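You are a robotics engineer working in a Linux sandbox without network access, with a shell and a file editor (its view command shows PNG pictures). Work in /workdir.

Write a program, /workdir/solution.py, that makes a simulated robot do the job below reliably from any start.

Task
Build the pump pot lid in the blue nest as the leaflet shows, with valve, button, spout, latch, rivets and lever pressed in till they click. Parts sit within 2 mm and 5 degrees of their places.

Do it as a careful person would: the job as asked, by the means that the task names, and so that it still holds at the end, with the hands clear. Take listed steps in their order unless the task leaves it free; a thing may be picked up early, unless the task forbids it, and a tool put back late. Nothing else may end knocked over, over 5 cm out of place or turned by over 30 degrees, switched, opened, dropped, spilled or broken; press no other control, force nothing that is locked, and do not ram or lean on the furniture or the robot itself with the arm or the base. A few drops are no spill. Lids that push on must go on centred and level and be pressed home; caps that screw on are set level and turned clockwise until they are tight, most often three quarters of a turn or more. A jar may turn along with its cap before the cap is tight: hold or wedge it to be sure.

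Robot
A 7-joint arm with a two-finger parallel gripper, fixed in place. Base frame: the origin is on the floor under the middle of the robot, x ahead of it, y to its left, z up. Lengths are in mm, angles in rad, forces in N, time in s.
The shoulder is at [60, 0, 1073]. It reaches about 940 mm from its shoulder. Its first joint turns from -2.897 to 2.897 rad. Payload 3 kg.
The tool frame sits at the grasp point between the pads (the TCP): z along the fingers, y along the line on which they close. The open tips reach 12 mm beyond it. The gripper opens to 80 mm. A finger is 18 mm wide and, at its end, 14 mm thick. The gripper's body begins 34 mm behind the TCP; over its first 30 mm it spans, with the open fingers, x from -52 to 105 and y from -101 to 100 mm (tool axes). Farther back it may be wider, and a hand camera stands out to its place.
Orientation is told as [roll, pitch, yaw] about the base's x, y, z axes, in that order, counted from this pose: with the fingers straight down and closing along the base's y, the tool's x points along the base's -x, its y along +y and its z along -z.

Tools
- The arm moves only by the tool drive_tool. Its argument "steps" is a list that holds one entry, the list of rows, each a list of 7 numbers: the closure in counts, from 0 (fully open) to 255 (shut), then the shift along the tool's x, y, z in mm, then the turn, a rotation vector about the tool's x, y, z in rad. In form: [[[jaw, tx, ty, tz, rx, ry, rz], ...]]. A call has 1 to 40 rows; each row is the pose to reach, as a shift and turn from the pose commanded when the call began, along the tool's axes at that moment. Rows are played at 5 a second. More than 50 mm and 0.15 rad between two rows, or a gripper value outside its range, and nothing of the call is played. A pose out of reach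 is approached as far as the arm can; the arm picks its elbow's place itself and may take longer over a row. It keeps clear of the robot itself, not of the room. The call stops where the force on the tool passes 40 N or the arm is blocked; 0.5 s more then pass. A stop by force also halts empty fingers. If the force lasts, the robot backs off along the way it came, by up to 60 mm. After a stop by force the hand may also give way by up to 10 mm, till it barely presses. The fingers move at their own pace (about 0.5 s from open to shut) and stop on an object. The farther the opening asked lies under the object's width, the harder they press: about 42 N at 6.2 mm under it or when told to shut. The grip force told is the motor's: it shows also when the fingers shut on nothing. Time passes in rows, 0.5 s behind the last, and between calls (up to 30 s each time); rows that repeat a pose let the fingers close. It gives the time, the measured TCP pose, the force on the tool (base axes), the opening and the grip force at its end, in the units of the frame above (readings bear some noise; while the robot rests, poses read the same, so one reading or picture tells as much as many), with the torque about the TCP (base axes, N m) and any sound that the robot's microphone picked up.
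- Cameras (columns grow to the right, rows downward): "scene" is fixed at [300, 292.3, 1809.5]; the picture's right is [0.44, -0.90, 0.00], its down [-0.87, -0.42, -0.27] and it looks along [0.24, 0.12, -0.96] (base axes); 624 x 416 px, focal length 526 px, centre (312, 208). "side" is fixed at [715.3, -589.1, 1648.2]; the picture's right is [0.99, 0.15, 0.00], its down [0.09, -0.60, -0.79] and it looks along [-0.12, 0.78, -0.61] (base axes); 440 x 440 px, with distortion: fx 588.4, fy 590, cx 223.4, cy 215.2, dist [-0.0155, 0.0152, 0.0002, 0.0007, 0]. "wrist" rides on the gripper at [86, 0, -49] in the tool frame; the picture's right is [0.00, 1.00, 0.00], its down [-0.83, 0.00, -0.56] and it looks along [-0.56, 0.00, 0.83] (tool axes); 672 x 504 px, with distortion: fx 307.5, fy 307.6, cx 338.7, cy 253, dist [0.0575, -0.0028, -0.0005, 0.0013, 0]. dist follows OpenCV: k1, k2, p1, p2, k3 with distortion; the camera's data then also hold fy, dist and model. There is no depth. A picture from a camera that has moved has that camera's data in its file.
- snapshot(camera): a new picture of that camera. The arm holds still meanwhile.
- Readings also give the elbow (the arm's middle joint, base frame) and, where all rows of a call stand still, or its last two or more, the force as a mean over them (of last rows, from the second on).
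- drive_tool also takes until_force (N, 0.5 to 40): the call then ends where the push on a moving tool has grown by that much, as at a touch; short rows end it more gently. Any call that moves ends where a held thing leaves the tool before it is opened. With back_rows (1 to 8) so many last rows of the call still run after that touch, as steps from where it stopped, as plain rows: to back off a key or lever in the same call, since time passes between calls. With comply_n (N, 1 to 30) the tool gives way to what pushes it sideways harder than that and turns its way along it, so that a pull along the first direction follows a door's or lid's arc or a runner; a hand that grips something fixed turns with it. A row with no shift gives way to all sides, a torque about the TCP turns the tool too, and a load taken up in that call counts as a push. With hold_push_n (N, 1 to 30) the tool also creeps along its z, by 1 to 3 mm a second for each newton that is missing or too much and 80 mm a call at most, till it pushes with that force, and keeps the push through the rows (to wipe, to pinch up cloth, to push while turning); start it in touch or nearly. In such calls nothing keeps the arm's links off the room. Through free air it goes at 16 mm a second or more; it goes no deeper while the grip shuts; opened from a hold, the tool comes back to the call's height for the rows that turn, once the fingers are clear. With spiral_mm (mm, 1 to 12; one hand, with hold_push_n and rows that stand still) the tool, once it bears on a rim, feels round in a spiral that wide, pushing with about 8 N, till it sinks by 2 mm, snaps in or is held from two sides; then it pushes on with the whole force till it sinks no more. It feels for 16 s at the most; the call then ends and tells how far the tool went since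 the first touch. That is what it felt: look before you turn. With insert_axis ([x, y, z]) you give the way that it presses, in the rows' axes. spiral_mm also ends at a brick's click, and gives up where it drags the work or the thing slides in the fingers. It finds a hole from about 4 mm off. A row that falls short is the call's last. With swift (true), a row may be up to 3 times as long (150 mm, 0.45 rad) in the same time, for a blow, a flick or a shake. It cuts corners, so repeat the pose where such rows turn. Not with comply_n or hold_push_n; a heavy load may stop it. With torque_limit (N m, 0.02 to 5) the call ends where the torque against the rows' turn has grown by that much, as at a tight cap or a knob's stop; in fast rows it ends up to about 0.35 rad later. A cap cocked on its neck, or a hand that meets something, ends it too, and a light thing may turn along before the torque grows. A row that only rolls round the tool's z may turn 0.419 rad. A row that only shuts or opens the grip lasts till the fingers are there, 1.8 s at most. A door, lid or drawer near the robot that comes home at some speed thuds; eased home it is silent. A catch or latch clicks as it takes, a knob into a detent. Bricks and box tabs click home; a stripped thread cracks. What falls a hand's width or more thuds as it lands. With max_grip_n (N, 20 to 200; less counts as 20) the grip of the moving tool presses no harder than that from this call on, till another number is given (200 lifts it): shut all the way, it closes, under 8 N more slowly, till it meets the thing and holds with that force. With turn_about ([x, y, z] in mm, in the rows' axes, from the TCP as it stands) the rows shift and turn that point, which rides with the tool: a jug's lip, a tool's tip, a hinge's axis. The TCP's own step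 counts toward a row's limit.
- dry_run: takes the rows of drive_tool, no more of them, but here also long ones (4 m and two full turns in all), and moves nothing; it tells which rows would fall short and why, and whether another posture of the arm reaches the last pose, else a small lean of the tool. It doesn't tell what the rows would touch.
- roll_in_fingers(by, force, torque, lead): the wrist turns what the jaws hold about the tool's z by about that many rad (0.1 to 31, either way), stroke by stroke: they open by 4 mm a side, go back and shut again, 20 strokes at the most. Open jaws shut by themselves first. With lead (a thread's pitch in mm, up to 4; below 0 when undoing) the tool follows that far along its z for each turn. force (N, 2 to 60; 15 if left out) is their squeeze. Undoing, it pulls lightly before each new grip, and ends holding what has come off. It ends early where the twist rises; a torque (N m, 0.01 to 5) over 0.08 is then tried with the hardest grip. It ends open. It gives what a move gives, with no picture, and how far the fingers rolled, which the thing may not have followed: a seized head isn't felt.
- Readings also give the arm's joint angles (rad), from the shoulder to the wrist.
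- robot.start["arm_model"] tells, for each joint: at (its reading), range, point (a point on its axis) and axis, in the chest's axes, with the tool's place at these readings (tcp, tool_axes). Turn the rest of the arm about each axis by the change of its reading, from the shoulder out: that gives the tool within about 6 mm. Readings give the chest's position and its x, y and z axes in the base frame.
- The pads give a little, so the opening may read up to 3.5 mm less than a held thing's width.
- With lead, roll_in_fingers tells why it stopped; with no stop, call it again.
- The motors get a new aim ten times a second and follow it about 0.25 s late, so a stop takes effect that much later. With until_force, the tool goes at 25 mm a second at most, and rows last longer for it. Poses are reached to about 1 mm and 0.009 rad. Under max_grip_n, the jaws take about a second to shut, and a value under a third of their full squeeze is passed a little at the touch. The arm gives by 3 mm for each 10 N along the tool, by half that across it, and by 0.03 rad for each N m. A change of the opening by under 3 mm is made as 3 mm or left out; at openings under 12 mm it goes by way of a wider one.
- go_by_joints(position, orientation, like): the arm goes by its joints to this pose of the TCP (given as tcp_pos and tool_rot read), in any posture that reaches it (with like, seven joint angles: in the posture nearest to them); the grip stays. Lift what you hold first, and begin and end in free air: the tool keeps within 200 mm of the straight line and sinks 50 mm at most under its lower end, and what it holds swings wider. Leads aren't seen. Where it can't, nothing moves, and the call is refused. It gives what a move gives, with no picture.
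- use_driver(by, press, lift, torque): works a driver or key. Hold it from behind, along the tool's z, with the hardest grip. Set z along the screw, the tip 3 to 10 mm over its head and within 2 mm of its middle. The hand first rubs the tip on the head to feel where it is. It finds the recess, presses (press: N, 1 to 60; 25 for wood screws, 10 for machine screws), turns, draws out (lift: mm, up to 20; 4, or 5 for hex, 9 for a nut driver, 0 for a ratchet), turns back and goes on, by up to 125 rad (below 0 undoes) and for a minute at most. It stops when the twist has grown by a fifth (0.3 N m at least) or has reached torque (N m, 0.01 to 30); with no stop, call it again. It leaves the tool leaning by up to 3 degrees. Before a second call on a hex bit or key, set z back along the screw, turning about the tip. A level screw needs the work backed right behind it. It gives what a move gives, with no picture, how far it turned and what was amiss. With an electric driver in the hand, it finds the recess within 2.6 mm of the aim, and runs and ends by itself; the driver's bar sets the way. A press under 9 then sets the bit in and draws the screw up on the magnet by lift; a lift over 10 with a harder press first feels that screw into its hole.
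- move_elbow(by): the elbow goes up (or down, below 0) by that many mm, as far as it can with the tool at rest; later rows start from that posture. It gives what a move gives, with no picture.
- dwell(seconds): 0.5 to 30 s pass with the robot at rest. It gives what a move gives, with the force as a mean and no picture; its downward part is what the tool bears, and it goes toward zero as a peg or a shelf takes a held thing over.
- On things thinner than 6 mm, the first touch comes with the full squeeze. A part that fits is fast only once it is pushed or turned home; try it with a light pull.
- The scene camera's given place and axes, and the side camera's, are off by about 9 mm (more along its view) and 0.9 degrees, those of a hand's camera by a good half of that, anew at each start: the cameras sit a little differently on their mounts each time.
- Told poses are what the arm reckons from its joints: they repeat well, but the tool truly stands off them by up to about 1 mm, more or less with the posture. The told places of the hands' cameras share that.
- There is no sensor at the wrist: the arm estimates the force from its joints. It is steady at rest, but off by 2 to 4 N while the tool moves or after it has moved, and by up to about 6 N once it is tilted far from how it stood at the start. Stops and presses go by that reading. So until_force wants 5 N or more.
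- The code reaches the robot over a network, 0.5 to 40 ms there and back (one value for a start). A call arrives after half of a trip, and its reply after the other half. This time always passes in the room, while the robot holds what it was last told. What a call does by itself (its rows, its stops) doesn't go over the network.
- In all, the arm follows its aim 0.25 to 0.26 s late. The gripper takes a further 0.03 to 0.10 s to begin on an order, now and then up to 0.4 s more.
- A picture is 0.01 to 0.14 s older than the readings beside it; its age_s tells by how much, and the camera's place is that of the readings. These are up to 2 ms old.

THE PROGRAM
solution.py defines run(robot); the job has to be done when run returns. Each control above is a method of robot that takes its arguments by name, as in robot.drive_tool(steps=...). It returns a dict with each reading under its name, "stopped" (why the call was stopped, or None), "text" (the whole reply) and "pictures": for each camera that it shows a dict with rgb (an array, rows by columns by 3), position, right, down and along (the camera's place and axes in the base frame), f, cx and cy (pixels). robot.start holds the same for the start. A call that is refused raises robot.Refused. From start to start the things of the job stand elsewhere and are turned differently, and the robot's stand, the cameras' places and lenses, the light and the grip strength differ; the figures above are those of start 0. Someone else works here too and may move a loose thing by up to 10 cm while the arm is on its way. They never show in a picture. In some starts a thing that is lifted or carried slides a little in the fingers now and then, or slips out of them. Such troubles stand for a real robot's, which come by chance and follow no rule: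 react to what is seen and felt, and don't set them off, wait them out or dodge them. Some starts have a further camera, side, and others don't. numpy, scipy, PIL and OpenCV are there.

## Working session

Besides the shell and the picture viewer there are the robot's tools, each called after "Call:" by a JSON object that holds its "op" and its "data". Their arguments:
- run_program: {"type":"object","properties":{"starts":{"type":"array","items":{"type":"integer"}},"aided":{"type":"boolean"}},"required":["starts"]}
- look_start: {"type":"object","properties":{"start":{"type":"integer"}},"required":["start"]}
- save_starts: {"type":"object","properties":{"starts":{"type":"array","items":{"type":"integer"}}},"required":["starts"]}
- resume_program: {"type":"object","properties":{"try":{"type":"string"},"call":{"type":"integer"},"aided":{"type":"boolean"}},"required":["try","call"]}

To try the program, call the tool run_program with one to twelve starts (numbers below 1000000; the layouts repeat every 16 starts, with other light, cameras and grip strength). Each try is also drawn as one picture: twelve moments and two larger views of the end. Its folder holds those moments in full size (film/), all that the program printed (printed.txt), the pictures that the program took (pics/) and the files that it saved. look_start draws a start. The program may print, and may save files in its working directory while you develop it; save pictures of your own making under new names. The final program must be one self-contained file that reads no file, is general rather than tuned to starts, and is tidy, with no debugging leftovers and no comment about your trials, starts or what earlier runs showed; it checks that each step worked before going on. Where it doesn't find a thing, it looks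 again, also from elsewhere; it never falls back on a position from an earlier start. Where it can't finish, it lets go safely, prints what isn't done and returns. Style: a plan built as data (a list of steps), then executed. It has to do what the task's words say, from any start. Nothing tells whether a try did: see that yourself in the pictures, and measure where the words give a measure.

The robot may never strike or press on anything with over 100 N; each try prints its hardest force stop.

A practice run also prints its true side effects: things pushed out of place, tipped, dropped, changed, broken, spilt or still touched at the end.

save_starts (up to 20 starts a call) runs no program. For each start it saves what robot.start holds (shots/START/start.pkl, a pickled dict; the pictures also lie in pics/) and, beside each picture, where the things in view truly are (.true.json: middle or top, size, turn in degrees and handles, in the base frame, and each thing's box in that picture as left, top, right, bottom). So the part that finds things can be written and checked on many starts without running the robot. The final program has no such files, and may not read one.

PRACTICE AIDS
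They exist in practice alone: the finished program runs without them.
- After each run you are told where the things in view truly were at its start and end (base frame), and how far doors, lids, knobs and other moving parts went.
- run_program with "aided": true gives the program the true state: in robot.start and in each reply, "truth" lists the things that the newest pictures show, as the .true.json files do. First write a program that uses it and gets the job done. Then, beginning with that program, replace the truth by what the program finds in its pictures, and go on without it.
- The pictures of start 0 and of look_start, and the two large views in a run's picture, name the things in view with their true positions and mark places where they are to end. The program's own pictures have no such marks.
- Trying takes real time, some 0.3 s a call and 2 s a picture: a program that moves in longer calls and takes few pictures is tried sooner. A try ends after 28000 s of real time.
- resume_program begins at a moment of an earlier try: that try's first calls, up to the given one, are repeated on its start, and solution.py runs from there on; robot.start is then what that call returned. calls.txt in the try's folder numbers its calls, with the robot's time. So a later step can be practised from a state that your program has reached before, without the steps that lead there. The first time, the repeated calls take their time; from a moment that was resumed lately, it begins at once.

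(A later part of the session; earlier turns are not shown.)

```bash
cd /workdir/dev; cat p10_geom.py p20_shape.py p30_view.py
```

```text
import collections
import contextlib
import dataclasses
import functools
import itertools
import math

import cv2
import numpy as np
from scipy.spatial.transform import Rotation

# ---------------------------------------------------------------------------
# Poses: 4 x 4 matrices, mm and rad
# ---------------------------------------------------------------------------

X, Y, Z = np.eye(3)


def pose(rotation=None, place=(0.0, 0.0, 0.0)):
    out = np.eye(4)
    if rotation is not None:
        out[:3, :3] = rotation
    out[:3, 3] = place
    return out


def shift(x, y=0.0, z=0.0):
    return pose(place=x if np.ndim(x) else (x, y, z))


def turn(vector):
    return pose(cv2.Rodrigues(np.asarray(vector, float))[0])


def level(x, y, z, yaw=0.0):
    return shift(x, y, z) @ turn(Z * yaw)


def raised(where, height):
    return shift(0, 0, height) @ where


def inverse(a):
    return np.linalg.inv(a)


def apply(a, points):
    return np.asarray(points, float) @ a[:3, :3].T + a[:3, 3]


def rotvec(a):
    return Rotation.from_matrix(a[:3, :3]).as_rotvec()


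def nudge(a, step):
    """The pose shifted by step[:3] and turned by step[3:] about its own origin, in the outer axes."""
    return pose(turn(step[3:])[:3, :3] @ a[:3, :3], a[:3, 3] + step[:3])


def difference(a, b):
    """The step that nudges b onto a."""
    return np.r_[a[:3, 3] - b[:3, 3], rotvec(a @ inverse(b))]


def norm(vector):
    return float(np.linalg.norm(vector))


def unit(vector):
    vector = np.asarray(vector, float)
    return vector / (np.sqrt(np.einsum("...i,...i", vector, vector))[..., None] + 1e-12)


def wrap(angle):
    return (angle + math.pi) % math.tau - math.pi


def tilt(a):
    """The angle between the pose's z and straight up."""
    return math.acos(np.clip(a[2, 2], -1, 1))


def bearing(vector):
    return math.atan2(vector[1], vector[0])


def polar(radius, angle):
    return np.array([radius * math.cos(angle), radius * math.sin(angle), 0.0])


def align(a, b):
    """The shortest turn that brings direction a onto direction b."""
    axis = np.cross(a, b)
    if norm(axis) < 1e-9 and np.dot(a, b) < 0:
        return turn(unit(np.cross(a, X if abs(a[0]) < 0.9 else Y)) * math.pi)
    return turn(unit(axis) * math.atan2(norm(axis), np.dot(a, b)))


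# ---------------------------------------------------------------------------
# Shapes: solids, and the edges that a camera sees of them
# ---------------------------------------------------------------------------

def slab_span(start, way, low, high):
    a, b = (low - start) / way, (high - start) / way
    return np.minimum(a, b), np.maximum(a, b)


def disc_span(x, y, way_x, way_y, radius):
    a = way_x * way_x + way_y * way_y
    b = x * way_x + y * way_y
    root = np.sqrt(np.maximum(b * b - a * (x * x + y * y - radius * radius), 0.0))
    return (-b - root) / a, (-b + root) / a


class Shape:
    """Upright tubes and boxes. Edges carry a sign: +1 where their inner side is the darker one.

    blur is the margin by which the solids are grown where they hide another thing.
    """

    def __init__(self, blur=-0.4, see_through=False):
        self.blur, self.see_through = blur, see_through
        self.tubes, self.boxes = np.zeros((0, 6)), np.zeros((0, 6))
        self.rods, self.edges = np.zeros((0, 7)), np.zeros((0, 7))

    def _add(self, points, tangents, sign):
        self.edges = np.vstack([self.edges, np.c_[points, tangents, np.full(len(points), sign)]])
        return self

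    def ring(self, radius, z, at=(0, 0), sign=0, count=None):
        angles = np.linspace(0, math.tau, count or int(np.clip(radius * 3, 16, 96)), endpoint=False)
        c, s = np.cos(angles), np.sin(angles)
        return self._add(np.c_[at[0] + radius * c, at[1] + radius * s, z + 0 * c], np.c_[-s, c, 0 * c], sign)

    def line(self, a, b, sign=0, count=None):
        a, b = np.array(a, float), np.array(b, float)
        count = count or int(np.clip(norm(b - a) / 1.5, 4, 30))
        share = (np.arange(count) + 1.0)[:, None] / (count + 1)
        return self._add(a + share * (b - a), np.tile(unit(b - a), (count, 1)), sign)

    def outline(self, corners, z, sign=0, count=None):
        for a, b in zip(corners, corners[1:]):
            self.line((*a, z), (*b, z), sign, count)
        return self

    def frame(self, x0, x1, y0, y1, z, sign=0, count=None):
        return self.outline([(x0, y0), (x1, y0), (x1, y1), (x0, y1), (x0, y0)], z, sign, count)

    def rod(self, radius, a, b, count=None):
        """A rounded surface about the line from a to b, whose outline depends on where it is seen from."""
        a, b = np.array(a, float), np.array(b, float)
        points = np.linspace(a, b, (count or int(np.clip(norm(b - a) / 1.2, 3, 16))) + 2)[1:-1]
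        self.rods = np.vstack([self.rods, [(*point, *unit(b - a), radius) for point in points]])
        return self

    def flank(self, radius, z0, z1, at=(0, 0), count=None):
        return self.rod(radius, (*at, z0), (*at, z1), count)

    def tube(self, radius, z0, z1, at=(0, 0), bore=0.0):
        self.tubes = np.vstack([self.tubes, (at[0], at[1], radius, bore, z0, z1)])
        return self

    def box(self, x0, x1, y0, y1, z0, z1):
        self.boxes = np.vstack([self.boxes, (x0, x1, y0, y1, z0, z1)])
        return self

    def block(self, x0, x1, y0, y1, z0, z1, count=None):
        """A box with all of its edges."""
        self.frame(x0, x1, y0, y1, z0, count=count).frame(x0, x1, y0, y1, z1, count=count)
        for x, y in ((x0, y0), (x1, y0), (x1, y1), (x0, y1)):
            self.line((x, y, z0), (x, y, z1), count=count)
        return self.box(x0, x1, y0, y1, z0, z1)

    def pillow(self, radius, x0, x1, y0, y1, z0, z1, count=None):
        """A box with rounded edges."""
        outer = np.array([(x0, x1), (y0, y1), (z0, z1)], float)
        inner = outer + (radius, -radius)
        for a, b in itertools.combinations(itertools.product(*inner), 2):
            if np.count_nonzero(np.subtract(a, b)) == 1:
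                self.rod(radius, a, b, count)
        for axis in range(3):
            self.box(*np.where(np.arange(3)[:, None] == axis, outer, inner).ravel())
        return self

    def hulls(self):
        return list(self.skins(25.0))

    def bounds(self):
        points = np.vstack(self.hulls)
        return points.min(0), points.max(0)

    def contour(self, eye):
        """Rows of point, tangent and sign for all edges and for the rods' outlines as seen from the eye."""
        points, axes, radius = self.rods[:, :3], self.rods[:, 3:6], self.rods[:, 6:]
        toward = eye - points - axes * ((eye - points) * axes).sum(1)[:, None]
        cosine = np.minimum(radius / (np.linalg.norm(toward, axis=1)[:, None] + 1e-9), 1)
        forward, aside = unit(toward) * cosine, np.cross(axes, unit(toward)) * np.sqrt(1 - cosine ** 2)
        return np.concatenate([self.edges, *(np.c_[points + radius * (forward + side * aside), axes, 0 * radius]
                                             for side in (-1, 1))])

    def may_hide(self, centre, radius, eye):
        """Whether the solids come near the way from the eye to a ball."""
        low, high = self.bounds
        near, far = slab_span(centre, eye - centre + 1e-9, low - radius - 1, high + radius + 1)
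        return not self.see_through and max(near.max(), 0) < min(far.min(), 1)

    def hides(self, points, eye, grow=-0.15):
        """Which points have some of the solids, grown by a margin, between them and the eye."""
        hidden = np.zeros(len(points), bool)
        starts, ways = points.T, unit(eye - points).T + 1e-9
        if len(self.boxes):
            near, far = 0.0, np.inf
            for start, way, (low, high) in zip(starts, ways, self.boxes.T.reshape(3, 2, -1, 1)):
                enter, leave = slab_span(start, way, low - grow, high + grow)
                near, far = np.maximum(near, enter), np.minimum(far, leave)
            hidden |= (far - near > 0.05).any(0)
        if len(self.tubes):
            x, y, radius, bore, z0, z1 = self.tubes.T[..., None]
            near, far = slab_span(starts[2], ways[2], z0 - grow, z1 + grow)
            enter, leave = disc_span(starts[0] - x, starts[1] - y, ways[0], ways[1], radius + grow)
            near, far = np.maximum(np.maximum(near, enter), 0), np.minimum(far, leave)
            enter, leave = disc_span(starts[0] - x, starts[1] - y, ways[0], ways[1], (bore - grow) * (bore > 0))
            hollow = np.maximum(np.minimum(far, leave) - np.maximum(near, enter), 0)
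            hidden |= (far - near - hollow > 0.05).any(0)
        return hidden

    def distance(self, points):
        """How far each point is from the solids; below 0 inside."""
        x0, x1, y0, y1, z0, z1 = self.boxes.T[..., None]
        x, y, radius, bore, bottom, top = self.tubes.T[..., None]
        px, py, pz = points.T
        r = np.hypot(px - x, py - y)
        gaps = np.concatenate([[np.maximum(x0 - px, px - x1), np.maximum(y0 - py, py - y1), np.maximum(z0 - pz, pz - z1)],
                               [r - radius, np.where(bore > 0, bore - r, -np.inf), np.maximum(bottom - pz, pz - top)]], 1)
        return (np.sqrt((np.maximum(gaps, 0) ** 2).sum(0)) + np.minimum(gaps.max(0), 0)).min(0)

    def height(self, points):
        """The top of the solids over each point; 0 beside them."""
        px, py, top = points[..., 0], points[..., 1], np.zeros(points.shape[:-1])
        for x0, x1, y0, y1, _, z1 in self.boxes:
            top = np.maximum(top, z1 * ((px > x0) & (px < x1) & (py > y0) & (py < y1)))
        for x, y, radius, bore, _, z1 in self.tubes:
            r = np.hypot(px - x, py - y)
            top = np.maximum(top, z1 * ((r >= bore) & (r < radius)))
        return top

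    def skins(self, pitch):
        """For each solid, points on its surface about pitch apart."""
        def spaced(low, high):
            return np.linspace(low, high, int(math.ceil((high - low) / pitch)) + 1)

        for low, high in zip(self.boxes[:, ::2], self.boxes[:, 1::2]):
            grid = np.stack(np.meshgrid(*map(spaced, low, high)), -1).reshape(-1, 3)
            yield grid[(np.isclose(grid, low) | np.isclose(grid, high)).any(1)]
        for x, y, radius, _, z0, z1 in self.tubes:
            angles = np.linspace(0, math.tau, 4 * max(4, int(math.ceil(radius * 1.6 / pitch))), endpoint=False)
            yield np.vstack([np.c_[x + radius * np.cos(angles), y + radius * np.sin(angles), z + 0 * angles]
                             for z in spaced(z0, z1)])

    def skin(self, pitch):
        return np.vstack(list(self.skins(pitch)))

    def crust(self):
        """Points on all faces of the solids, under a millimetre apart."""
        faces = [Shape().tube(ring, z, z, (x, y)).skin(0.8) for x, y, radius, bore, *ends in self.tubes
                 for ring in np.arange(bore, radius, 0.8) for z in ends]
        return np.vstack([self.skin(0.8), *faces])


# ---------------------------------------------------------------------------
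# Pictures, and fitting shapes to their edges
# ---------------------------------------------------------------------------

class View:
    """One picture with its camera. mount is how the camera truly sits against its told pose."""

    def __init__(self, picture, mount=None):
        self.rgb = np.asarray(picture["rgb"], np.float32)
        self.tone = cv2.GaussianBlur(16.0 * np.sqrt(self.rgb + 8.0), (0, 0), 0.6)
        axes = Rotation.from_matrix(np.array([picture[k] for k in ("right", "down", "along")], float).T)
        self.told = pose(axes.as_matrix(), picture["position"])
        self.pose = self.told if mount is None else self.told @ mount
        self.focal = np.array([picture["f"], picture.get("fy", picture["f"])], float)
        self.centre = np.array([picture["cx"], picture["cy"]], float)
        self.dist = np.array(picture.get("dist", np.zeros(5)), float)
        self.fingers = []

    @property
    def eye(self):
        return self.pose[:3, 3]

    def project(self, points, camera=None):
        camera = self.pose if camera is None else camera
        local = (points - camera[:3, 3]) @ camera[:3, :3]
        depth = np.maximum(local[..., 2], 0.5 * np.hypot(local[..., 0], local[..., 1]) + 1e-6)
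        x, y = local[..., 0] / depth, local[..., 1] / depth
        k1, k2, p1, p2, k3 = self.dist
        r2 = x * x + y * y
        gain = 1 + r2 * (k1 + r2 * (k2 + r2 * k3)) + 2 * (p1 * y + p2 * x)
        pixels = np.empty(np.shape(x) + (2,))
        pixels[..., 0] = (x * gain + p2 * r2) * self.focal[0] + self.centre[0]
        pixels[..., 1] = (y * gain + p1 * r2) * self.focal[1] + self.centre[1]
        return pixels

    def rays(self, pixels):
        matrix = np.array([[self.focal[0], 0, self.centre[0]], [0, self.focal[1], self.centre[1]], [0, 0, 1]])
        flat = cv2.undistortPoints(np.asarray(pixels, float).reshape(-1, 1, 2), matrix, self.dist).reshape(-1, 2)
        return np.c_[flat, np.ones(len(flat))] @ self.pose[:3, :3].T

    def on_level(self, pixels, z):
        rays = self.rays(pixels)
        return self.eye + rays * (z - self.eye[2]) / rays[:, 2:]

    def within(self, pixels, margin=5):
        x, y, (rows, columns) = pixels[..., 0], pixels[..., 1], self.rgb.shape[:2]
        return (x > margin) & (y > margin) & (x < columns - 1 - margin) & (y < rows - 1 - margin)

    def sample(self, pixels, image=None):
        flat = pixels.reshape(-1, 2).astype(np.float32)
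        grid = np.concatenate([flat, np.zeros((256 - len(flat) % 256, 2), np.float32)]).reshape(-1, 256, 2)
        image = self.tone if image is None else image
        values = cv2.remap(image, grid, None, cv2.INTER_LINEAR, borderMode=cv2.BORDER_REPLICATE)
        return values.reshape(grid.shape[0] * 256, -1)[:len(flat)].reshape(pixels.shape[:-1] + image.shape[2:])

    def uncovered(self, others):
        """The picture's mask of what neither the fingers nor the other things may cover."""
        mask = np.ones(self.rgb.shape[:2], np.float32)
        for shape, where in (*others, *self.fingers):
            for points in shape.hulls:
                hull = cv2.convexHull(np.rint(self.project(apply(where, points))).astype(np.int32))
                cv2.fillConvexPoly(mask, hull, 0.0)
        return cv2.erode(mask, np.ones((3, 3)))

    def in_the_way(self, others, centre, radius):
        """Those of the other things and the fingers that may hide something of a ball."""
        return [(shape, where) for shape, where in (*others, *self.fingers)
                if shape.may_hide((centre - where[:3, 3]) @ where[:3, :3], radius, (self.eye - where[:3, 3]) @ where[:3, :3])]

    def open_to(self, points, screens):
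        """Which points lie in the picture with none of the screens before them."""
        seen = self.within(self.project(points))
        for shape, where in screens:
            back = inverse(where)
            seen &= ~shape.hides(apply(back, points), apply(back, self.eye), shape.blur)
        return seen

    def visible(self, shape, placed, screens=()):
        """The shape's edge rows that this picture shows."""
        eye = apply(inverse(placed), self.eye)
        rows = shape.contour(eye)
        rows = rows[~shape.hides(rows[:, :3], eye)]
        return rows[self.open_to(apply(placed, rows[:, :3]), screens)]

    def trace(self, rows, placed):
        """Pixels and outward normals of edge rows."""
        pixels = self.project(apply(placed, rows[:, :3]))
        along = unit(self.project(apply(placed, rows[:, :3] + 0.2 * rows[:, 3:6])) - pixels)
        return pixels, np.c_[-along[:, 1], along[:, 0]]

    def find_edges(self, pixels, normals, signs, reach):
        """For each pixel the offset along its normal of the likeliest edge, and that edge's weight."""
        offsets = np.arange(-reach - 1.5, reach + 1.6, 0.5)
        along = np.c_[normals[:, 1], -normals[:, 0]]
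        spots = (pixels[:, None, None] + offsets[None, :, None, None] * normals[:, None, None]
                 + np.array([-1.2, 0, 1.2])[None, None, :, None] * along[:, None, None])
        profile = self.sample(spots).mean(2)
        slope = profile[:, 2:] - profile[:, :-2]
        strength = np.linalg.norm(slope, axis=2)
        strength[slope.sum(2) * signs[:, None] < 0] = 0.0
        left, middle, right = strength[:, :-2], strength[:, 1:-1], strength[:, 2:]
        merit = np.where((middle >= left) & (middle > right), middle, 0.0)
        merit = merit * np.exp(-0.5 * (offsets[2:-2] / (0.7 * reach)) ** 2)
        best = (np.arange(len(pixels)), merit.argmax(1))
        bend = np.minimum(left[best] - 2 * middle[best] + right[best], -1e-6)
        offset = offsets[2:-2][best[1]] + 0.25 * np.clip((left[best] - right[best]) / bend, -2, 2)
        return offset, ramp(middle[best], 2.5, 9.0) * (merit[best] > 0)


def ramp(value, low, high):
    return np.clip((value - low) / (high - low), 0.0, 1.0)


def colour_share(rgb, colour):
    """How much, from 0 to 1, each pixel is of the named colour."""
    r, g, b = np.moveaxis(rgb, -1, 0)
    high, low = rgb.max(-1), rgb.min(-1)
    scale = high + 15.0
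    if colour == "red":
        return ramp((r - np.maximum(g, b)) / scale, 0.2, 0.36)
    if colour == "yellow":
        return ramp((np.minimum(r, g + 20) - b) / scale, 0.2, 0.36) * ramp(g / (r + 1), 0.55, 0.7)
    if colour == "blue":
        return ramp((b - r) / scale, 0.14, 0.28) * ramp((b - g) / scale, 0.0, 0.1)
    if colour == "green":
        return ramp((g - np.maximum(r, b)) / scale, 0.15, 0.28) * ramp((r - b) / scale, -0.14, -0.07) * ramp(g, 50, 80)
    if colour == "bench":
        return ramp((g - r) / scale, 0.04, 0.11) * ramp((g - b) / scale, -0.06, 0.0)
    if colour == "dark":
        return ramp((g - r) / scale, 0.16, 0.07) * ramp(high, 125, 85) * ramp((high - low) / scale, 0.32, 0.2)
    if colour == "wire":
        return ramp((g - r) / scale, 0.22, 0.1) * ramp(low, 45, 80)
    if colour == "grey":
        return ramp((high - low) / scale, 0.3, 0.2) * ramp((g - np.maximum(r, b)) / scale, 0.08, 0.03) * ramp(low, 30, 55)
    return ramp((high - low) / scale, 0.28, 0.16) * ramp(low, 75, 120)


def adjust(sights, spread, reaches):
    """Finds the state that lays model edges on picture edges.

    sights(state) lists (view, camera pose, shape, shape's pose, things in the way);
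    spread is how far each entry of the state is expected to be from 0.
    """
    spread = np.asarray(spread, float)
    state = np.zeros(len(spread))
    for reach in reaches:
        marks = []
        for view, camera, shape, placed, screens in sights(state):
            view.pose = camera
            rows = view.visible(shape, placed, screens)
            if len(rows) == 0:
                marks.append(None)
                continue
            pixels, normals = view.trace(rows, placed)
            offset, weight = view.find_edges(pixels, normals, rows[:, 6], reach)
            marks.append((rows[:, :3], pixels + offset[:, None] * normals, normals, weight))
        if all(mark is None for mark in marks):
            break

        def misses(at):
            return np.concatenate([((view.project(apply(placed, mark[0]), camera) - mark[1]) * mark[2]).sum(1)
                                   for (view, camera, _, placed, _), mark in zip(sights(at), marks) if mark])

        weight = np.concatenate([mark[3] for mark in marks if mark])
        miss = misses(state)
        slopes = np.stack([misses(state + step) - miss for step in np.eye(len(state)) * 1e-4], 1) / 1e-4
        change = np.zeros(len(state))
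        for width in (0.8, 0.5, 0.3, 0.25):
            trust = weight / (1 + ((miss + slopes @ change) / (width * reach)) ** 2) / (0.3 * reach + 0.5) ** 2
            change = -np.linalg.solve(slopes.T @ (slopes * trust[:, None]) + np.diag(spread ** -2.0),
                                      slopes.T @ (trust * miss) + state / spread ** 2)
        state = state + change
    return state


def fit(views, part, placed, spread, others=(), reaches=(5, 3, 2, 2), pivot=None):
    """The part's pose, refined; spread holds for shifts and turns in the pivot's frame, else about its middle."""
    middle = apply(placed, part.middle)
    pivot = shift(middle) if pivot is None else pivot
    held = inverse(pivot) @ placed
    screens = [view.in_the_way(others, middle, part.radius + 5) for view in views]

    def moved(state):
        return pivot @ nudge(np.eye(4), state) @ held

    def sights(state):
        where = moved(state)
        return [(view, view.pose, part.shape, where, hiding) for view, hiding in zip(views, screens)]

    return moved(adjust(sights, spread, reaches))


def edge_match(views, part, placed, others=()):
    """How many of the part's edges, from 0 to 1, the pictures show where they should be."""
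    marks = []
    for view in views:
        rows = view.visible(part.shape, placed, view.in_the_way(others, apply(placed, part.middle), part.radius))
        if len(rows) >= 12:
            offset, weight = view.find_edges(*view.trace(rows, placed), rows[:, 6], 2)
            marks.append(weight * np.exp(-0.5 * (offset / 0.9) ** 2))
    return float(np.concatenate(marks).mean()) if marks else 0.0


def colour_match(views, part, placed, others=()):
    marks = []
    for view, (colour, points) in itertools.product(views, part.paint):
        points = apply(placed, points)
        points = points[view.open_to(points, view.in_the_way(others, apply(placed, part.middle), part.radius))]
        if len(points):
            marks.append(colour_share(view.sample(view.project(points), view.rgb), colour))
    return float(np.concatenate(marks).mean()) if marks else 0.9


def bench_around(views, part, placed, others):
    """How much, from 0 to 1, of what lies round the part is bare bench, known things aside."""
    marks = [np.ones(2)]
    for view in views:
        pixels = view.project(apply(placed, part.skin))
        centre = (pixels.min(0) + pixels.max(0)) / 2
        ways = circle_points(1, 0, 24)[:, :2]
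        ring = centre + ways * (((pixels - centre) @ ways.T).max(0) + 6)[:, None]
        points = view.on_level(ring, apply(placed, part.skin)[:, 2].min() + 1)
        seen = view.open_to(points - 0.5 * Z, view.in_the_way(others, apply(placed, part.middle), 2 * part.radius + 20))
        marks.append(colour_share(view.sample(ring, view.rgb), "bench")[seen])
    return float(np.concatenate(marks).mean())


def agreement(views, part, placed, others=()):
    return edge_match(views, part, placed, others) * colour_match(views, part, placed, others)


def best_fit(views, part, guesses, spread, others=(), pivot=None):
    """The best of the fits that begin at these guesses, the first being favoured, and its edge match."""
    fits = [fit(views, part, guess, spread, others, (3, 2, 2), pivot) for guess in guesses]
    scores = [edge_match(views, part, where, others) for where in fits]
    best = np.argmax(np.array(scores) - 0.03 * (np.arange(len(fits)) > 0))
    return fits[best], scores[best]


def edge_maps(tone):
    """For eight directions, how much of an edge facing that way lies at or beside each pixel."""
    gx, gy = (cv2.Sobel(tone, cv2.CV_32F, *order, scale=0.125) for order in ((1, 0), (0, 1)))
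    xx, xy, yy = (gx * gx).sum(2), (gx * gy).sum(2), (gy * gy).sum(2)
    strength = ramp(np.sqrt(xx + yy), 1.2, 6.0)
    maps = []
    for angle in np.arange(8) * math.pi / 8:
        c, s = math.cos(angle), math.sin(angle)
        facing = ((c * c * xx + 2 * c * s * xy + s * s * yy) / (xx + yy + 1e-6)) ** 4
        maps.append(cv2.GaussianBlur((strength * facing).astype(np.float32), (0, 0), 0.7))
    return np.array(maps)


def match(view, part, guesses, radius, others=(), keep=4):
    """Slides each guessed pose across the picture by up to radius; gives the best as (merit, pose)."""
    middle = apply(guesses[0], part.middle)
    screens = view.in_the_way(others, middle, part.radius)
    per_mm = view.focal[0] / norm(middle - view.eye)
    zoom = min(1.0, max(22.0, 0.45 * part.radius) / (part.radius * per_mm))
    slide = int(math.ceil(radius * per_mm * zoom))
    half = slide + int(1.6 * part.radius * per_mm * zoom) + 4
    side = 2 * half + 1
    corner = view.project(middle) - half / zoom
    grid = corner + np.stack(np.meshgrid(*[np.arange(side)] * 2), -1) / zoom
    inside = view.within(grid, 0)
    maps = (edge_maps(view.sample(grid, cv2.GaussianBlur(view.tone, (0, 0), 0.4 / zoom))) * inside).ravel()
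    rgb = view.sample(grid, view.rgb)
    shares = {colour: (colour_share(rgb, colour) * inside).ravel() for colour, _ in part.paint}
    steps = np.stack(np.meshgrid(*[np.arange(-slide, slide + 1)] * 2), -1).reshape(-1, 2)
    steps = steps[np.hypot(*steps.T) <= slide + 0.5]
    strides = steps[:, 1] * side + steps[:, 0]

    def cells(pixels):
        spot = np.clip(np.rint((pixels - corner) * zoom).astype(int), slide, side - 1 - slide)
        return (spot[:, 1] * side + spot[:, 0])[:, None]

    found = []
    for guess in guesses:
        colours = np.concatenate([shares[colour][cells(view.project(apply(guess, points))) + strides]
                                  for colour, points in part.paint]).mean(0)
        worth = np.flatnonzero(colours > max(0.25, colours.max() - 0.45))
        rows = view.visible(part.shape, guess, screens) if len(worth) else ()
        if len(rows) < 12:
            continue
        pixels, normals = view.trace(rows[::1 + len(rows) // 130], guess)
        facing = np.rint(np.arctan2(normals[:, 1], normals[:, 0]) * 8 / math.pi).astype(int) % 8
        merit = maps[facing[:, None] * side * side + cells(pixels) + strides[worth]].mean(0) * colours[worth]
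        found.append((merit.max(), guess, steps[worth[merit.argmax()]] / zoom))
    chosen = []
    for merit, guess, step in sorted(found, key=lambda entry: -entry[0]):
        if len(chosen) < keep and all(part.angle_between(guess, other) > 0.35 for _, other in chosen):
            middle = apply(guess, part.middle)
            chosen.append((merit, shift(view.on_level(view.project(middle) + step, middle[2])[0] - middle) @ guess))
    return chosen
```

```bash
cd /workdir/dev; cat p40_parts.py p50_arm.py
```

```text
# ---------------------------------------------------------------------------
# The jig, the rack and the parts. Each part's z points up once it is built in,
# and its -y toward the spout.
# ---------------------------------------------------------------------------

PLATE_TOP, NEST_TOP, RACK_TOP = 8.0, 26.0, 30.2
RIVET_PLACES = [polar(42, math.radians(degrees))[:2] for degrees in (60, 180, 300)]
RACK_HOLES = [(-77, -22), (-37, -22), (3, -22)]


def circle_points(radius, z, count=12):
    return np.array([polar(radius, k * math.tau / count) + Z * z for k in range(count)])


def line_points(a, b, count=6):
    return np.linspace(np.array(a, float), np.array(b, float), count)


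class Part:
    """A shape with its colours and the ways in which it rests on a flat top.

    rests are turns of the part; the first is the way in which it usually lies.
    peg is its length below its origin, of which proud stays out of the rack; holes are x, y and yaw there.
    """

    def __init__(self, name, shape, paint, rests=(np.eye(4),), round_=False, peg=0.0, proud=0.0, holes=()):
        self.name, self.shape, self.paint, self.round, self.peg, self.proud = name, shape, paint, round_, peg, proud
        self.sockets = [level(x, y, RACK_TOP + proud, yaw) for x, y, yaw in holes]
        self.skin = shape.skin(3.0)
        self.middle = (self.skin.min(0) + self.skin.max(0)) / 2
        self.radius = float(np.linalg.norm(self.skin - self.middle, axis=1).max())
        top = self.skin[self.skin[:, 2] > self.skin[:, 2].max() - 0.3]
        self.crown = (top.min(0) + top.max(0)) / 2
        self.rests = []
        for rest in rests:
            middle = apply(rest, self.middle)
            self.rests.append(shift(-middle[0], -middle[1], -apply(rest, self.skin)[:, 2].min()) @ rest)

    def crust(self):
        return self.shape.crust()

    def angle_between(self, a, b):
        if self.round:
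            return math.acos(np.clip(a[:3, 2] @ b[:3, 2], -1, 1))
        return norm(rotvec(a @ inverse(b)))

    def resting_poses(self, place):
        """All the ways to rest with its middle over this place of a top."""
        count = 36 if self.radius < 40 else 60
        return [level(*place, yaw) @ rest for rest in self.rests
                for yaw in ([0.0] if self.round and abs(rest[2, 2]) > 0.9 else np.arange(count) * math.tau / count)]


UPRIGHT, UPSIDE_DOWN = np.eye(4), turn(X * math.pi)
ON_FRONT, ON_BACK = turn(X * math.pi / 2), turn(X * -math.pi / 2)
ON_RIGHT, ON_LEFT = turn(Y * math.pi / 2), turn(Y * -math.pi / 2)


def make_jig():
    shape = Shape().box(-62, 62, -98, 58, 0, PLATE_TOP).frame(-61.7, 61.7, -97.8, 57.6, PLATE_TOP)
    shape.tube(46, PLATE_TOP, NEST_TOP - 0.7, bore=22.6).ring(46, NEST_TOP - 0.7).ring(46, PLATE_TOP + 0.05)
    shape.flank(46, 9, 25).ring(22.6, PLATE_TOP + 0.05)
    for x in (-17, 17):
        shape.tube(4.5, PLATE_TOP, 47, (x, -68)).flank(4.45, 12, 42, (x, -68), 10)
    plate = np.array([(x, y, PLATE_TOP) for x in (-54, -40, 40, 54) for y in (-80, -60, 44)])
    return Part("jig", shape, [("blue", circle_points(34, NEST_TOP)), ("pale", plate)])


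def make_rack():
    shape = Shape().box(-99, 99, -42, 42, 0, RACK_TOP).box(-102, 102, -45, 45, 0, 4)
    shape.frame(-98.9, 98.9, -41.9, 41.9, RACK_TOP).frame(6.35, 27.65, 17, 23, RACK_TOP, 1)
    for at, radius in [(hole, 3.45) for hole in RACK_HOLES] + [((71, -12), 4.95), ((71, 4), 3.45)]:
        shape.ring(radius, RACK_TOP, at, 1, 20)
    top = np.array([(x, y, RACK_TOP) for x in (-57, -15, 45, 88) for y in (-33, -5, 33)])
    return Part("rack", shape, [("grey", top)])


def make_housing():
    shape = Shape().tube(51.7, 14, 58, bore=49.3).tube(51.7, 14, 18).tube(22, 0, 14).tube(11.7, 18, 28, bore=4.5)
    shape.ring(51.4, 58).ring(49.3, 58, sign=1).flank(51.8, 22, 55).ring(11.6, 28.05, sign=-1).ring(30.1, 23.7, count=40)
    for at in RIVET_PLACES:
        shape.tube(7, 18, 58, at, bore=4.2).ring(7, 58.05, at, -1, 24).ring(3.35, 57, at, 1, 14)
    shape.box(-12, 12, -91, -51, 22, 38).outline([(-12, -55), (-12, -90.9), (12, -90.9), (12, -55)], 38.05, count=16)
    shape.ring(4.8, 38.05, (0, -81), 1, 20).ring(3.35, 38.05, (0, -65), 1, 16)
    shape.line((-12, -91, 22), (-12, -55, 22), count=8).line((12, -91, 22), (12, -55, 22), count=8)
    shape.box(-12.8, 12.8, 51, 63.5, 22, 48).outline([(12.8, 53), (12.8, 63.5), (-12.8, 63.5), (-12.8, 53)], 48.05, count=10)
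    shape.frame(-10.5, 10.5, 55.3, 61.6, 48.05, 1, 7)
    body = np.vstack([circle_points(46, 45), circle_points(25, 25, 8), line_points((0, -58, 30), (0, -86, 30), 8)])
    return Part("housing", shape, [("dark", body)])


def make_cover():
    shape = Shape().tube(55, 0, 7.5, bore=52.3).tube(55, 7.5, 9.6, bore=26.2).tube(29.4, 9.6, 28.4, bore=26.2)
    shape.ring(55, 9.5).ring(55, 0.7).ring(29.4, 28.3).ring(26.2, 28.3).flank(29.4, 12, 27, count=8).ring(26.2, 8.7, sign=1)
    for at in RIVET_PLACES:
        shape.ring(3.3, 10.1, at, 1, 20)
    shape.frame(38.85, 45.15, -3.15, 3.15, 10.1, 1, 6)
    shape.outline([(0, -50.2), (5.6, -37), (-5.6, -37), (0, -50.2)], 10.1, -1, 12)
    arrow = np.array([(x, y, 10.1) for x, y in ((0, -39), (0, -41), (0, -43), (-1.5, -39.5), (1.5, -39.5))])
    return Part("cover", shape, [("blue", circle_points(49, 10, 14)), ("pale", arrow)])


def make_valve():
    shape = Shape().tube(9, 0, 11.2).tube(7.5, 11.2, 12.7).tube(4.5, -10, 0)
    shape.ring(9, 0.05).ring(9, 11.2).ring(7.5, 12.7).ring(2.1, 12.7, sign=1, count=10).flank(9, 0, 11).flank(4.5, -9, 0)
    shape.ring(3.7, -10)
    return Part("valve", shape, [("green", circle_points(5, 6, 8))], [ON_RIGHT, UPSIDE_DOWN], True,
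                peg=10, holes=[(-77.2, 18.2, 0)])


def make_spring():
    shape = Shape(see_through=True).tube(16.4, 1.4, 30.6, bore=14.2).tube(15.5, 0, 32, bore=15.1)
    shape.ring(16.5, 31, sign=-1).ring(14.1, 31, sign=1).ring(16.5, 1, sign=-1).ring(14.1, 1, sign=1)
    return Part("spring", shape, [("wire", np.vstack([circle_points(15.3, 30.8, 24), circle_points(15.3, 1.2, 8)]))],
                [UPRIGHT, ON_RIGHT], True)


def make_bellows():
    shape = Shape().tube(28, 0, 39.2).ring(28, 39).ring(28, 1.2).flank(28, 3, 37).ring(12.3, 39.6, sign=1)
    return Part("bellows", shape, [("pale", np.vstack([circle_points(21, 38), circle_points(24, 10, 8)]))],
                [UPRIGHT, ON_RIGHT], True)


def make_button():
    shape = Shape().tube(25, 0, 18.6).tube(18, 18.6, 21.7).tube(11.5, -7, 0)
    shape.ring(25.1, 18.6).ring(25.1, 0.3).flank(25.1, 1, 18, count=8).ring(17.8, 21.8)
    shape.ring(11.5, -7).flank(11.5, -7, 0)
    return Part("button", shape, [("grey", circle_points(21.5, 19))], [UPRIGHT, ON_RIGHT, UPSIDE_DOWN], True)


def make_spout():
    shape = Shape().box(-10.6, 10.6, 0, 23, 1, 11).box(-10, 10, 0, 23.6, 1, 11).box(-10, 10, 0, 23, 0.4, 11.6)
    shape.box(-2, 2, -8.6, 0, 1, 11).box(-2, 2, -8, 0, 0.4, 11.6)
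    half = [(10, 23)] + [(2 + 8 * math.cos(angle), -8 * math.sin(angle)) for angle in np.linspace(0, math.pi / 2, 5)]
    rim = half + [(-x, y) for x, y in half[::-1]] + half[:1]
    for (a, b), z in itertools.product(zip(rim, rim[1:]), (1, 11)):
        shape.rod(0.6, (*a, z), (*b, z), int(math.dist(a, b) / 2.5))
    for side in (-1, 1):
        shape.tube(8.6, 1, 11, (2 * side, 0)).tube(8, 0.4, 11.6, (2 * side, 0))
        shape.flank(8.6, 1, 11, (2 * side, 0), 4).flank(0.6, 1, 11, (10 * side, 23), 4)
    for radius, length, at in ((4.55, 24.8, (0, 0)), (3.05, 10.8, (0, 16))):
        shape.tube(radius, 1.5 - length, 0, at).tube(radius - 1.3, -length, 1.5 - length, at)
        shape.flank(radius, 1.5 - length, -1, at).ring(radius - 1.3, -length, at).ring(radius, 1.5 - length, at, count=12)
    pins = np.vstack([line_points((0, 0, -8), (0, 0, -22)), line_points((0, 16, -5), (0, 16, -9), 3)])
    return Part("spout", shape, [("pale", pins)], [ON_RIGHT, ON_LEFT, UPSIDE_DOWN, ON_BACK],
                peg=24.8, holes=[(71, -12, 0)])


def make_latch():
    shape = Shape().block(-9.8, 9.8, -2.5, 2.5, -26.8, 0).pillow(2.6, -12, 12, -2.5, 11.4, 0, 13.2)
    body = np.vstack([line_points((x, 0, -24), (x, 0, -3), 4) for x in (-6, 6)] + [line_points((-8, 4, 6), (8, 4, 6), 4)])
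    return Part("latch", shape, [("red", body)], [ON_FRONT, ON_BACK, ON_RIGHT, ON_LEFT, UPSIDE_DOWN],
                peg=26.8, proud=10.3, holes=[(17, 20, 0), (17, 20, math.pi)])


def make_rivet():
    shape = Shape().tube(6.5, 0, 8.4).tube(4.9, 8.4, 10.1).tube(3, -12.5, 0).tube(1.6, -14.1, -12.5)
    shape.flank(6.5, 0, 8.4, count=8).ring(6.5, 0, count=24).ring(4.9, 10.1).ring(6.5, 8.4, count=12)
    shape.flank(3, -12.5, 0, count=10).ring(1.6, -14.1, count=10)
    body = np.vstack([line_points((0, 0, -11), (0, 0, -3), 4), circle_points(3, 5, 5)])
    return Part("rivet", shape, [("pale", body)], [ON_RIGHT, UPSIDE_DOWN], True,
                peg=14.1, holes=[(*hole, 0) for hole in RACK_HOLES])


def make_lever():
    shape = Shape().tube(7.5, 0, 12.4).tube(6.1, 12.4, 13.9).ring(7.5, 0.05).ring(7.5, 12.4).ring(6.1, 13.9)
    shape.flank(7.5, 0, 12.4).block(-4, 4, -22.2, -6.5, 0.8, 10.2).block(-2.9, 2.9, -2.9, 2.9, -9, 0, 3)
    body = np.vstack([circle_points(4, 7, 6), line_points((0, -9, 6), (0, -19, 6), 4)])
    return Part("lever", shape, [("yellow", body)], [ON_RIGHT, ON_LEFT, UPSIDE_DOWN],
                peg=9, holes=[(-33.1, 24.2, k * math.pi / 2) for k in range(4)])


JIG, RACK = make_jig(), make_rack()
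HOUSING, VALVE, SPRING, BELLOWS, BUTTON = make_housing(), make_valve(), make_spring(), make_bellows(), make_button()
SPOUT, LATCH, COVER, RIVET, LEVER = make_spout(), make_latch(), make_cover(), make_rivet(), make_lever()


# ---------------------------------------------------------------------------
# The arm
# ---------------------------------------------------------------------------

FINGERS_DOWN = np.diag([-1.0, 1.0, -1.0, 1.0])
FULL_OPENING = 80.0
TIP = 12.0
GIVE = 0.4


LOG = []  #dbg
KNOWN = ("t", "tcp_pos", "tool_rot", "wrist_force", "wrist_torque", "gripper_width", "gripper_force", "joint angles", "elbow", "joints allow a turn about the tool's z of", "chest position", "chest axes", "mean force", "stops so far")  #dbg
class Trouble(Exception):
    """A step did not go as it should."""


def tool_pose(place, yaw, lean=0.0):
    """Fingers down at this yaw; a lean above 0 lifts the side of the camera."""
    return level(*place, yaw) @ turn(Y * lean) @ FINGERS_DOWN


@functools.cache
def finger_shape(opening):
    shape = Shape(blur=0.7)
    for half, inner, outer, z0, z1 in ((9, 0, 14, -6, TIP), (9.5, 7, 21, -14, -6), (10.5, 12, 27, -24, -14),
                                       (10.5, 2, 27, -38, -24)):
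        for side in (-1, 1):
            shape.box(-half, half, *sorted((side * (opening / 2 + inner), side * (opening / 2 + outer))), z0, z1)
    return shape


@functools.cache
def finger_points(opening):
    """Points on the fingers: close together at the tips, wider apart behind them."""
    shape = finger_shape(opening)
    return np.vstack(list(shape.skins(3.6))[:2] + list(shape.skins(7.0))[2:])


def make_hand_body():
    shape = Shape().box(-22, 22, -101, 101, -50, -35).box(-32, 32, -102, 102, -100, -50)
    shape.box(-52, -22, -24, 24, -85, -44).box(74, 97, -22, 22, -76, -44).box(32, 105, -22, 22, -90, -62)
    return shape.tube(46, -165, -100).box(30, 85, -75, 75, -160, -108).tube(62, -280, -165)


HAND_BODY = make_hand_body().skin(8.0)


class Kinematics:
    """The arm's joints, to foresee whether a pose is in easy reach and where the wrist then is."""

    def __init__(self, start):
        model = start["arm_model"]
        chest = pose(np.array(start["chest axes"], float).T, start["chest position"])
        self.home = np.array(model["at"])
        self.low, self.high = np.array(model["range"]).T
        self.points = apply(chest, model["point"])
        self.axes = unit(np.array(model["axis"]) @ chest[:3, :3].T)
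        self.tool = chest @ pose(Rotation.from_matrix(np.array(model["tool_axes"]).T).as_matrix(), model["tcp"])
        self.shoulder = self.points[0]

    def forward(self, joints):
        chain, points, axes = np.eye(4), [], []
        for point, axis, angle in zip(self.points, self.axes, joints - self.home):
            points.append(chain[:3, :3] @ point + chain[:3, 3])
            axes.append(chain[:3, :3] @ axis)
            rotation = cv2.Rodrigues(axis * angle)[0]
            chain = chain @ pose(rotation, point - rotation @ point)
        return chain @ self.tool, np.array(points), np.array(axes)

    def split(self, tool):
        """The tool's swing away from straight down, and its yaw within the turn that the wrist allows."""
        swing = align(-Z, tool[:3, 2])
        yaw = bearing(-(swing[:3, :3].T @ tool[:3, 0]))
        middle = bearing(tool[:3, 3] - self.shoulder) + math.pi / 4
        return rotvec(swing), middle + wrap(yaw - middle)

    def posture(self, tool):
        """How far the nearest joint is from its limit with the elbow up (rad), and points inside the wrist."""
        heading = bearing(tool[:3, 3] - self.shoulder)
        joints = np.array([heading, 0.4, 0.0, 2.0, 0.0, 0.8, heading - self.split(tool)[1]])
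        for _ in range(25):
            reached, points, axes = self.forward(joints)
            error = np.r_[(tool[:3, 3] - reached[:3, 3]) / 300, cv2.Rodrigues(tool[:3, :3] @ reached[:3, :3].T)[0][:, 0]]
            if norm(error) < 0.003:
                elbow_bend = joints[3] - 0.55
                wrist = points[5] + np.array([75 * axes[5], -75 * axes[5], 100 * unit(points[3] - points[5])])
                return min(np.minimum(joints - self.low, self.high - joints).min(), elbow_bend), wrist
            free = [0, 1, 3, 4, 5, 6]
            slopes = np.c_[np.cross(axes, reached[:3, 3] - points) / 300, axes].T[:, free]
            step = np.linalg.solve(slopes.T @ slopes + 0.002 * np.eye(6), slopes.T @ error)
            joints[free] += step * min(1.0, 0.5 / norm(step))
        return -1.0, tool[None, :3, 3]


class Arm:
    """Moves the tool. at is where it is, aim where it was told to be; short moves are reckoned from the aim."""

    def __init__(self, robot):
        self.robot = robot
        self.model = Kinematics(robot.start)
        self.jaw = self.counts(robot.start["gripper_width"])
        self.bias = np.zeros(6)
        self.clicks, self.pops = 0, 0
        self._read(robot.start)
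        self.aim = self.at

    @staticmethod
    def counts(opening):
        return float(np.clip(round(255 * (1 - opening / FULL_OPENING)), 0, 255))

    def _read(self, reply):
        self.told = pose(Rotation.from_euler("xyz", reply["tool_rot"]).as_matrix(), reply["tcp_pos"]) @ FINGERS_DOWN
        self.force = np.array(reply["wrist_force"], float)
        self.opening = float(reply["gripper_width"])
        self.stopped = bool(reply["stopped"]) or "out of reach" in reply["text"]
        heard = " ".join(line for line in reply["text"].splitlines() if line.startswith("heard"))
        self.clicks += heard.count("snap") + heard.count("click")
        self.pops += heard.count("pop")
        self.reply = reply  #dbg
        LOG.append((reply["t"], np.round(self.at[:3, 3], 1), reply["wrist_force"], self.opening, np.round(reply["joint angles"], 2).tolist(), [l.replace("the force on the tool changed by as much as was asked; the commanded pose now lies on the row's line, as far along as the tool got", "touch").split("; the commanded")[0] for l in reply["text"].splitlines() if l.split(":")[0] not in KNOWN]))  #dbg

    @property
    def at(self):
        return nudge(self.told, self.bias)

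    @property
    def yaw(self):
        return self.model.split(self.at)[1]

    def learn(self, tool):
        """Takes over the tool's pose from the hand's camera, which tells it more finely."""
        self.bias, self.aim = difference(tool, self.told), tool

    def play(self, poses, **options):
        local = [inverse(self.aim) @ goal for goal in poses]
        rows = [[self.jaw, *map(float, step[:3, 3]), *map(float, rotvec(step))] for step in local]
        self._read(self.robot.drive_tool(steps=[rows], **options))
        far = norm(local[-1][:3, 3]) + 300 * norm(rotvec(local[-1])) > 70
        self.aim = self.at if far or self.stopped or "spiral_mm" in options else poses[-1]

    def between(self, a, b, step=45.0, angle=0.13):
        """Poses on the straight way from a to b, the wrist turning the way that its range allows."""
        (swing_a, yaw_a), (swing_b, yaw_b) = self.model.split(a), self.model.split(b)
        turned = math.hypot(yaw_b - yaw_a, norm(swing_b - swing_a)) * 1.1
        count = int(max(1, math.ceil(norm(b[:3, 3] - a[:3, 3]) / step), math.ceil(turned / angle)))
        return [shift(a[:3, 3] + share * (b[:3, 3] - a[:3, 3])) @ turn(swing_a + share * (swing_b - swing_a))
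                @ tool_pose((0, 0, 0), yaw_a + share * (yaw_b - yaw_a)) for share in np.arange(1, count + 1) / count]

    def move(self, goal, step=45.0, opening=None, **options):
        """Goes straight to the goal; True unless it was stopped or fell short."""
        if opening is not None:
            self.jaw = self.counts(opening)
        while True:
            poses = self.between(self.aim, goal, step)
            count = 40 if norm(rotvec(inverse(self.aim) @ poses[0])) < 0.06 else 20
            self.play(poses[:count], **options)
            if self.stopped or len(poses) <= count:
                return not self.stopped

    def rise(self, height, **options):
        return self.move(raised(self.aim, height), **options)

    def rest(self):
        self.play([self.aim])

    def lift_elbow(self):
        """Keeps the forearm up and out of the way while the hand leans far."""
        if self.at[2, 2] > -0.85:
            self._read(self.robot.move_elbow(by=200))
            self.aim = self.at

    def press(self, forces):
        """Pushes straight down with each of the forces in turn until something clicks, then eases off."""
        clicks, start, idle = self.clicks, self.aim, self.force[2]
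        for force in forces:
            if not self.rise(-np.clip(GIVE * (force + idle - self.force[2]), 1.0, 8.0), step=3.0):
                return
            (self.clicks > clicks or force == forces[-1]) and say("   pushing", start[2, 3] - self.aim[2, 3], start[2, 3] - self.at[2, 3], self.force, LOG[-1][-1])  #dbg
            if self.clicks > clicks:
                break
        self.move(raised(start, self.at[2, 3] - start[2, 3]))

    def feel_in(self, radius):
        """Presses lightly downward and feels round for the hole."""
        self.play([self.aim] * 2, hold_push_n=8, spiral_mm=radius, insert_axis=[float(-k) for k in self.at[2, :3]])

    def set_jaws(self, opening, **options):
        self.jaw = self.counts(opening)
        self.play([self.aim], **options)
```

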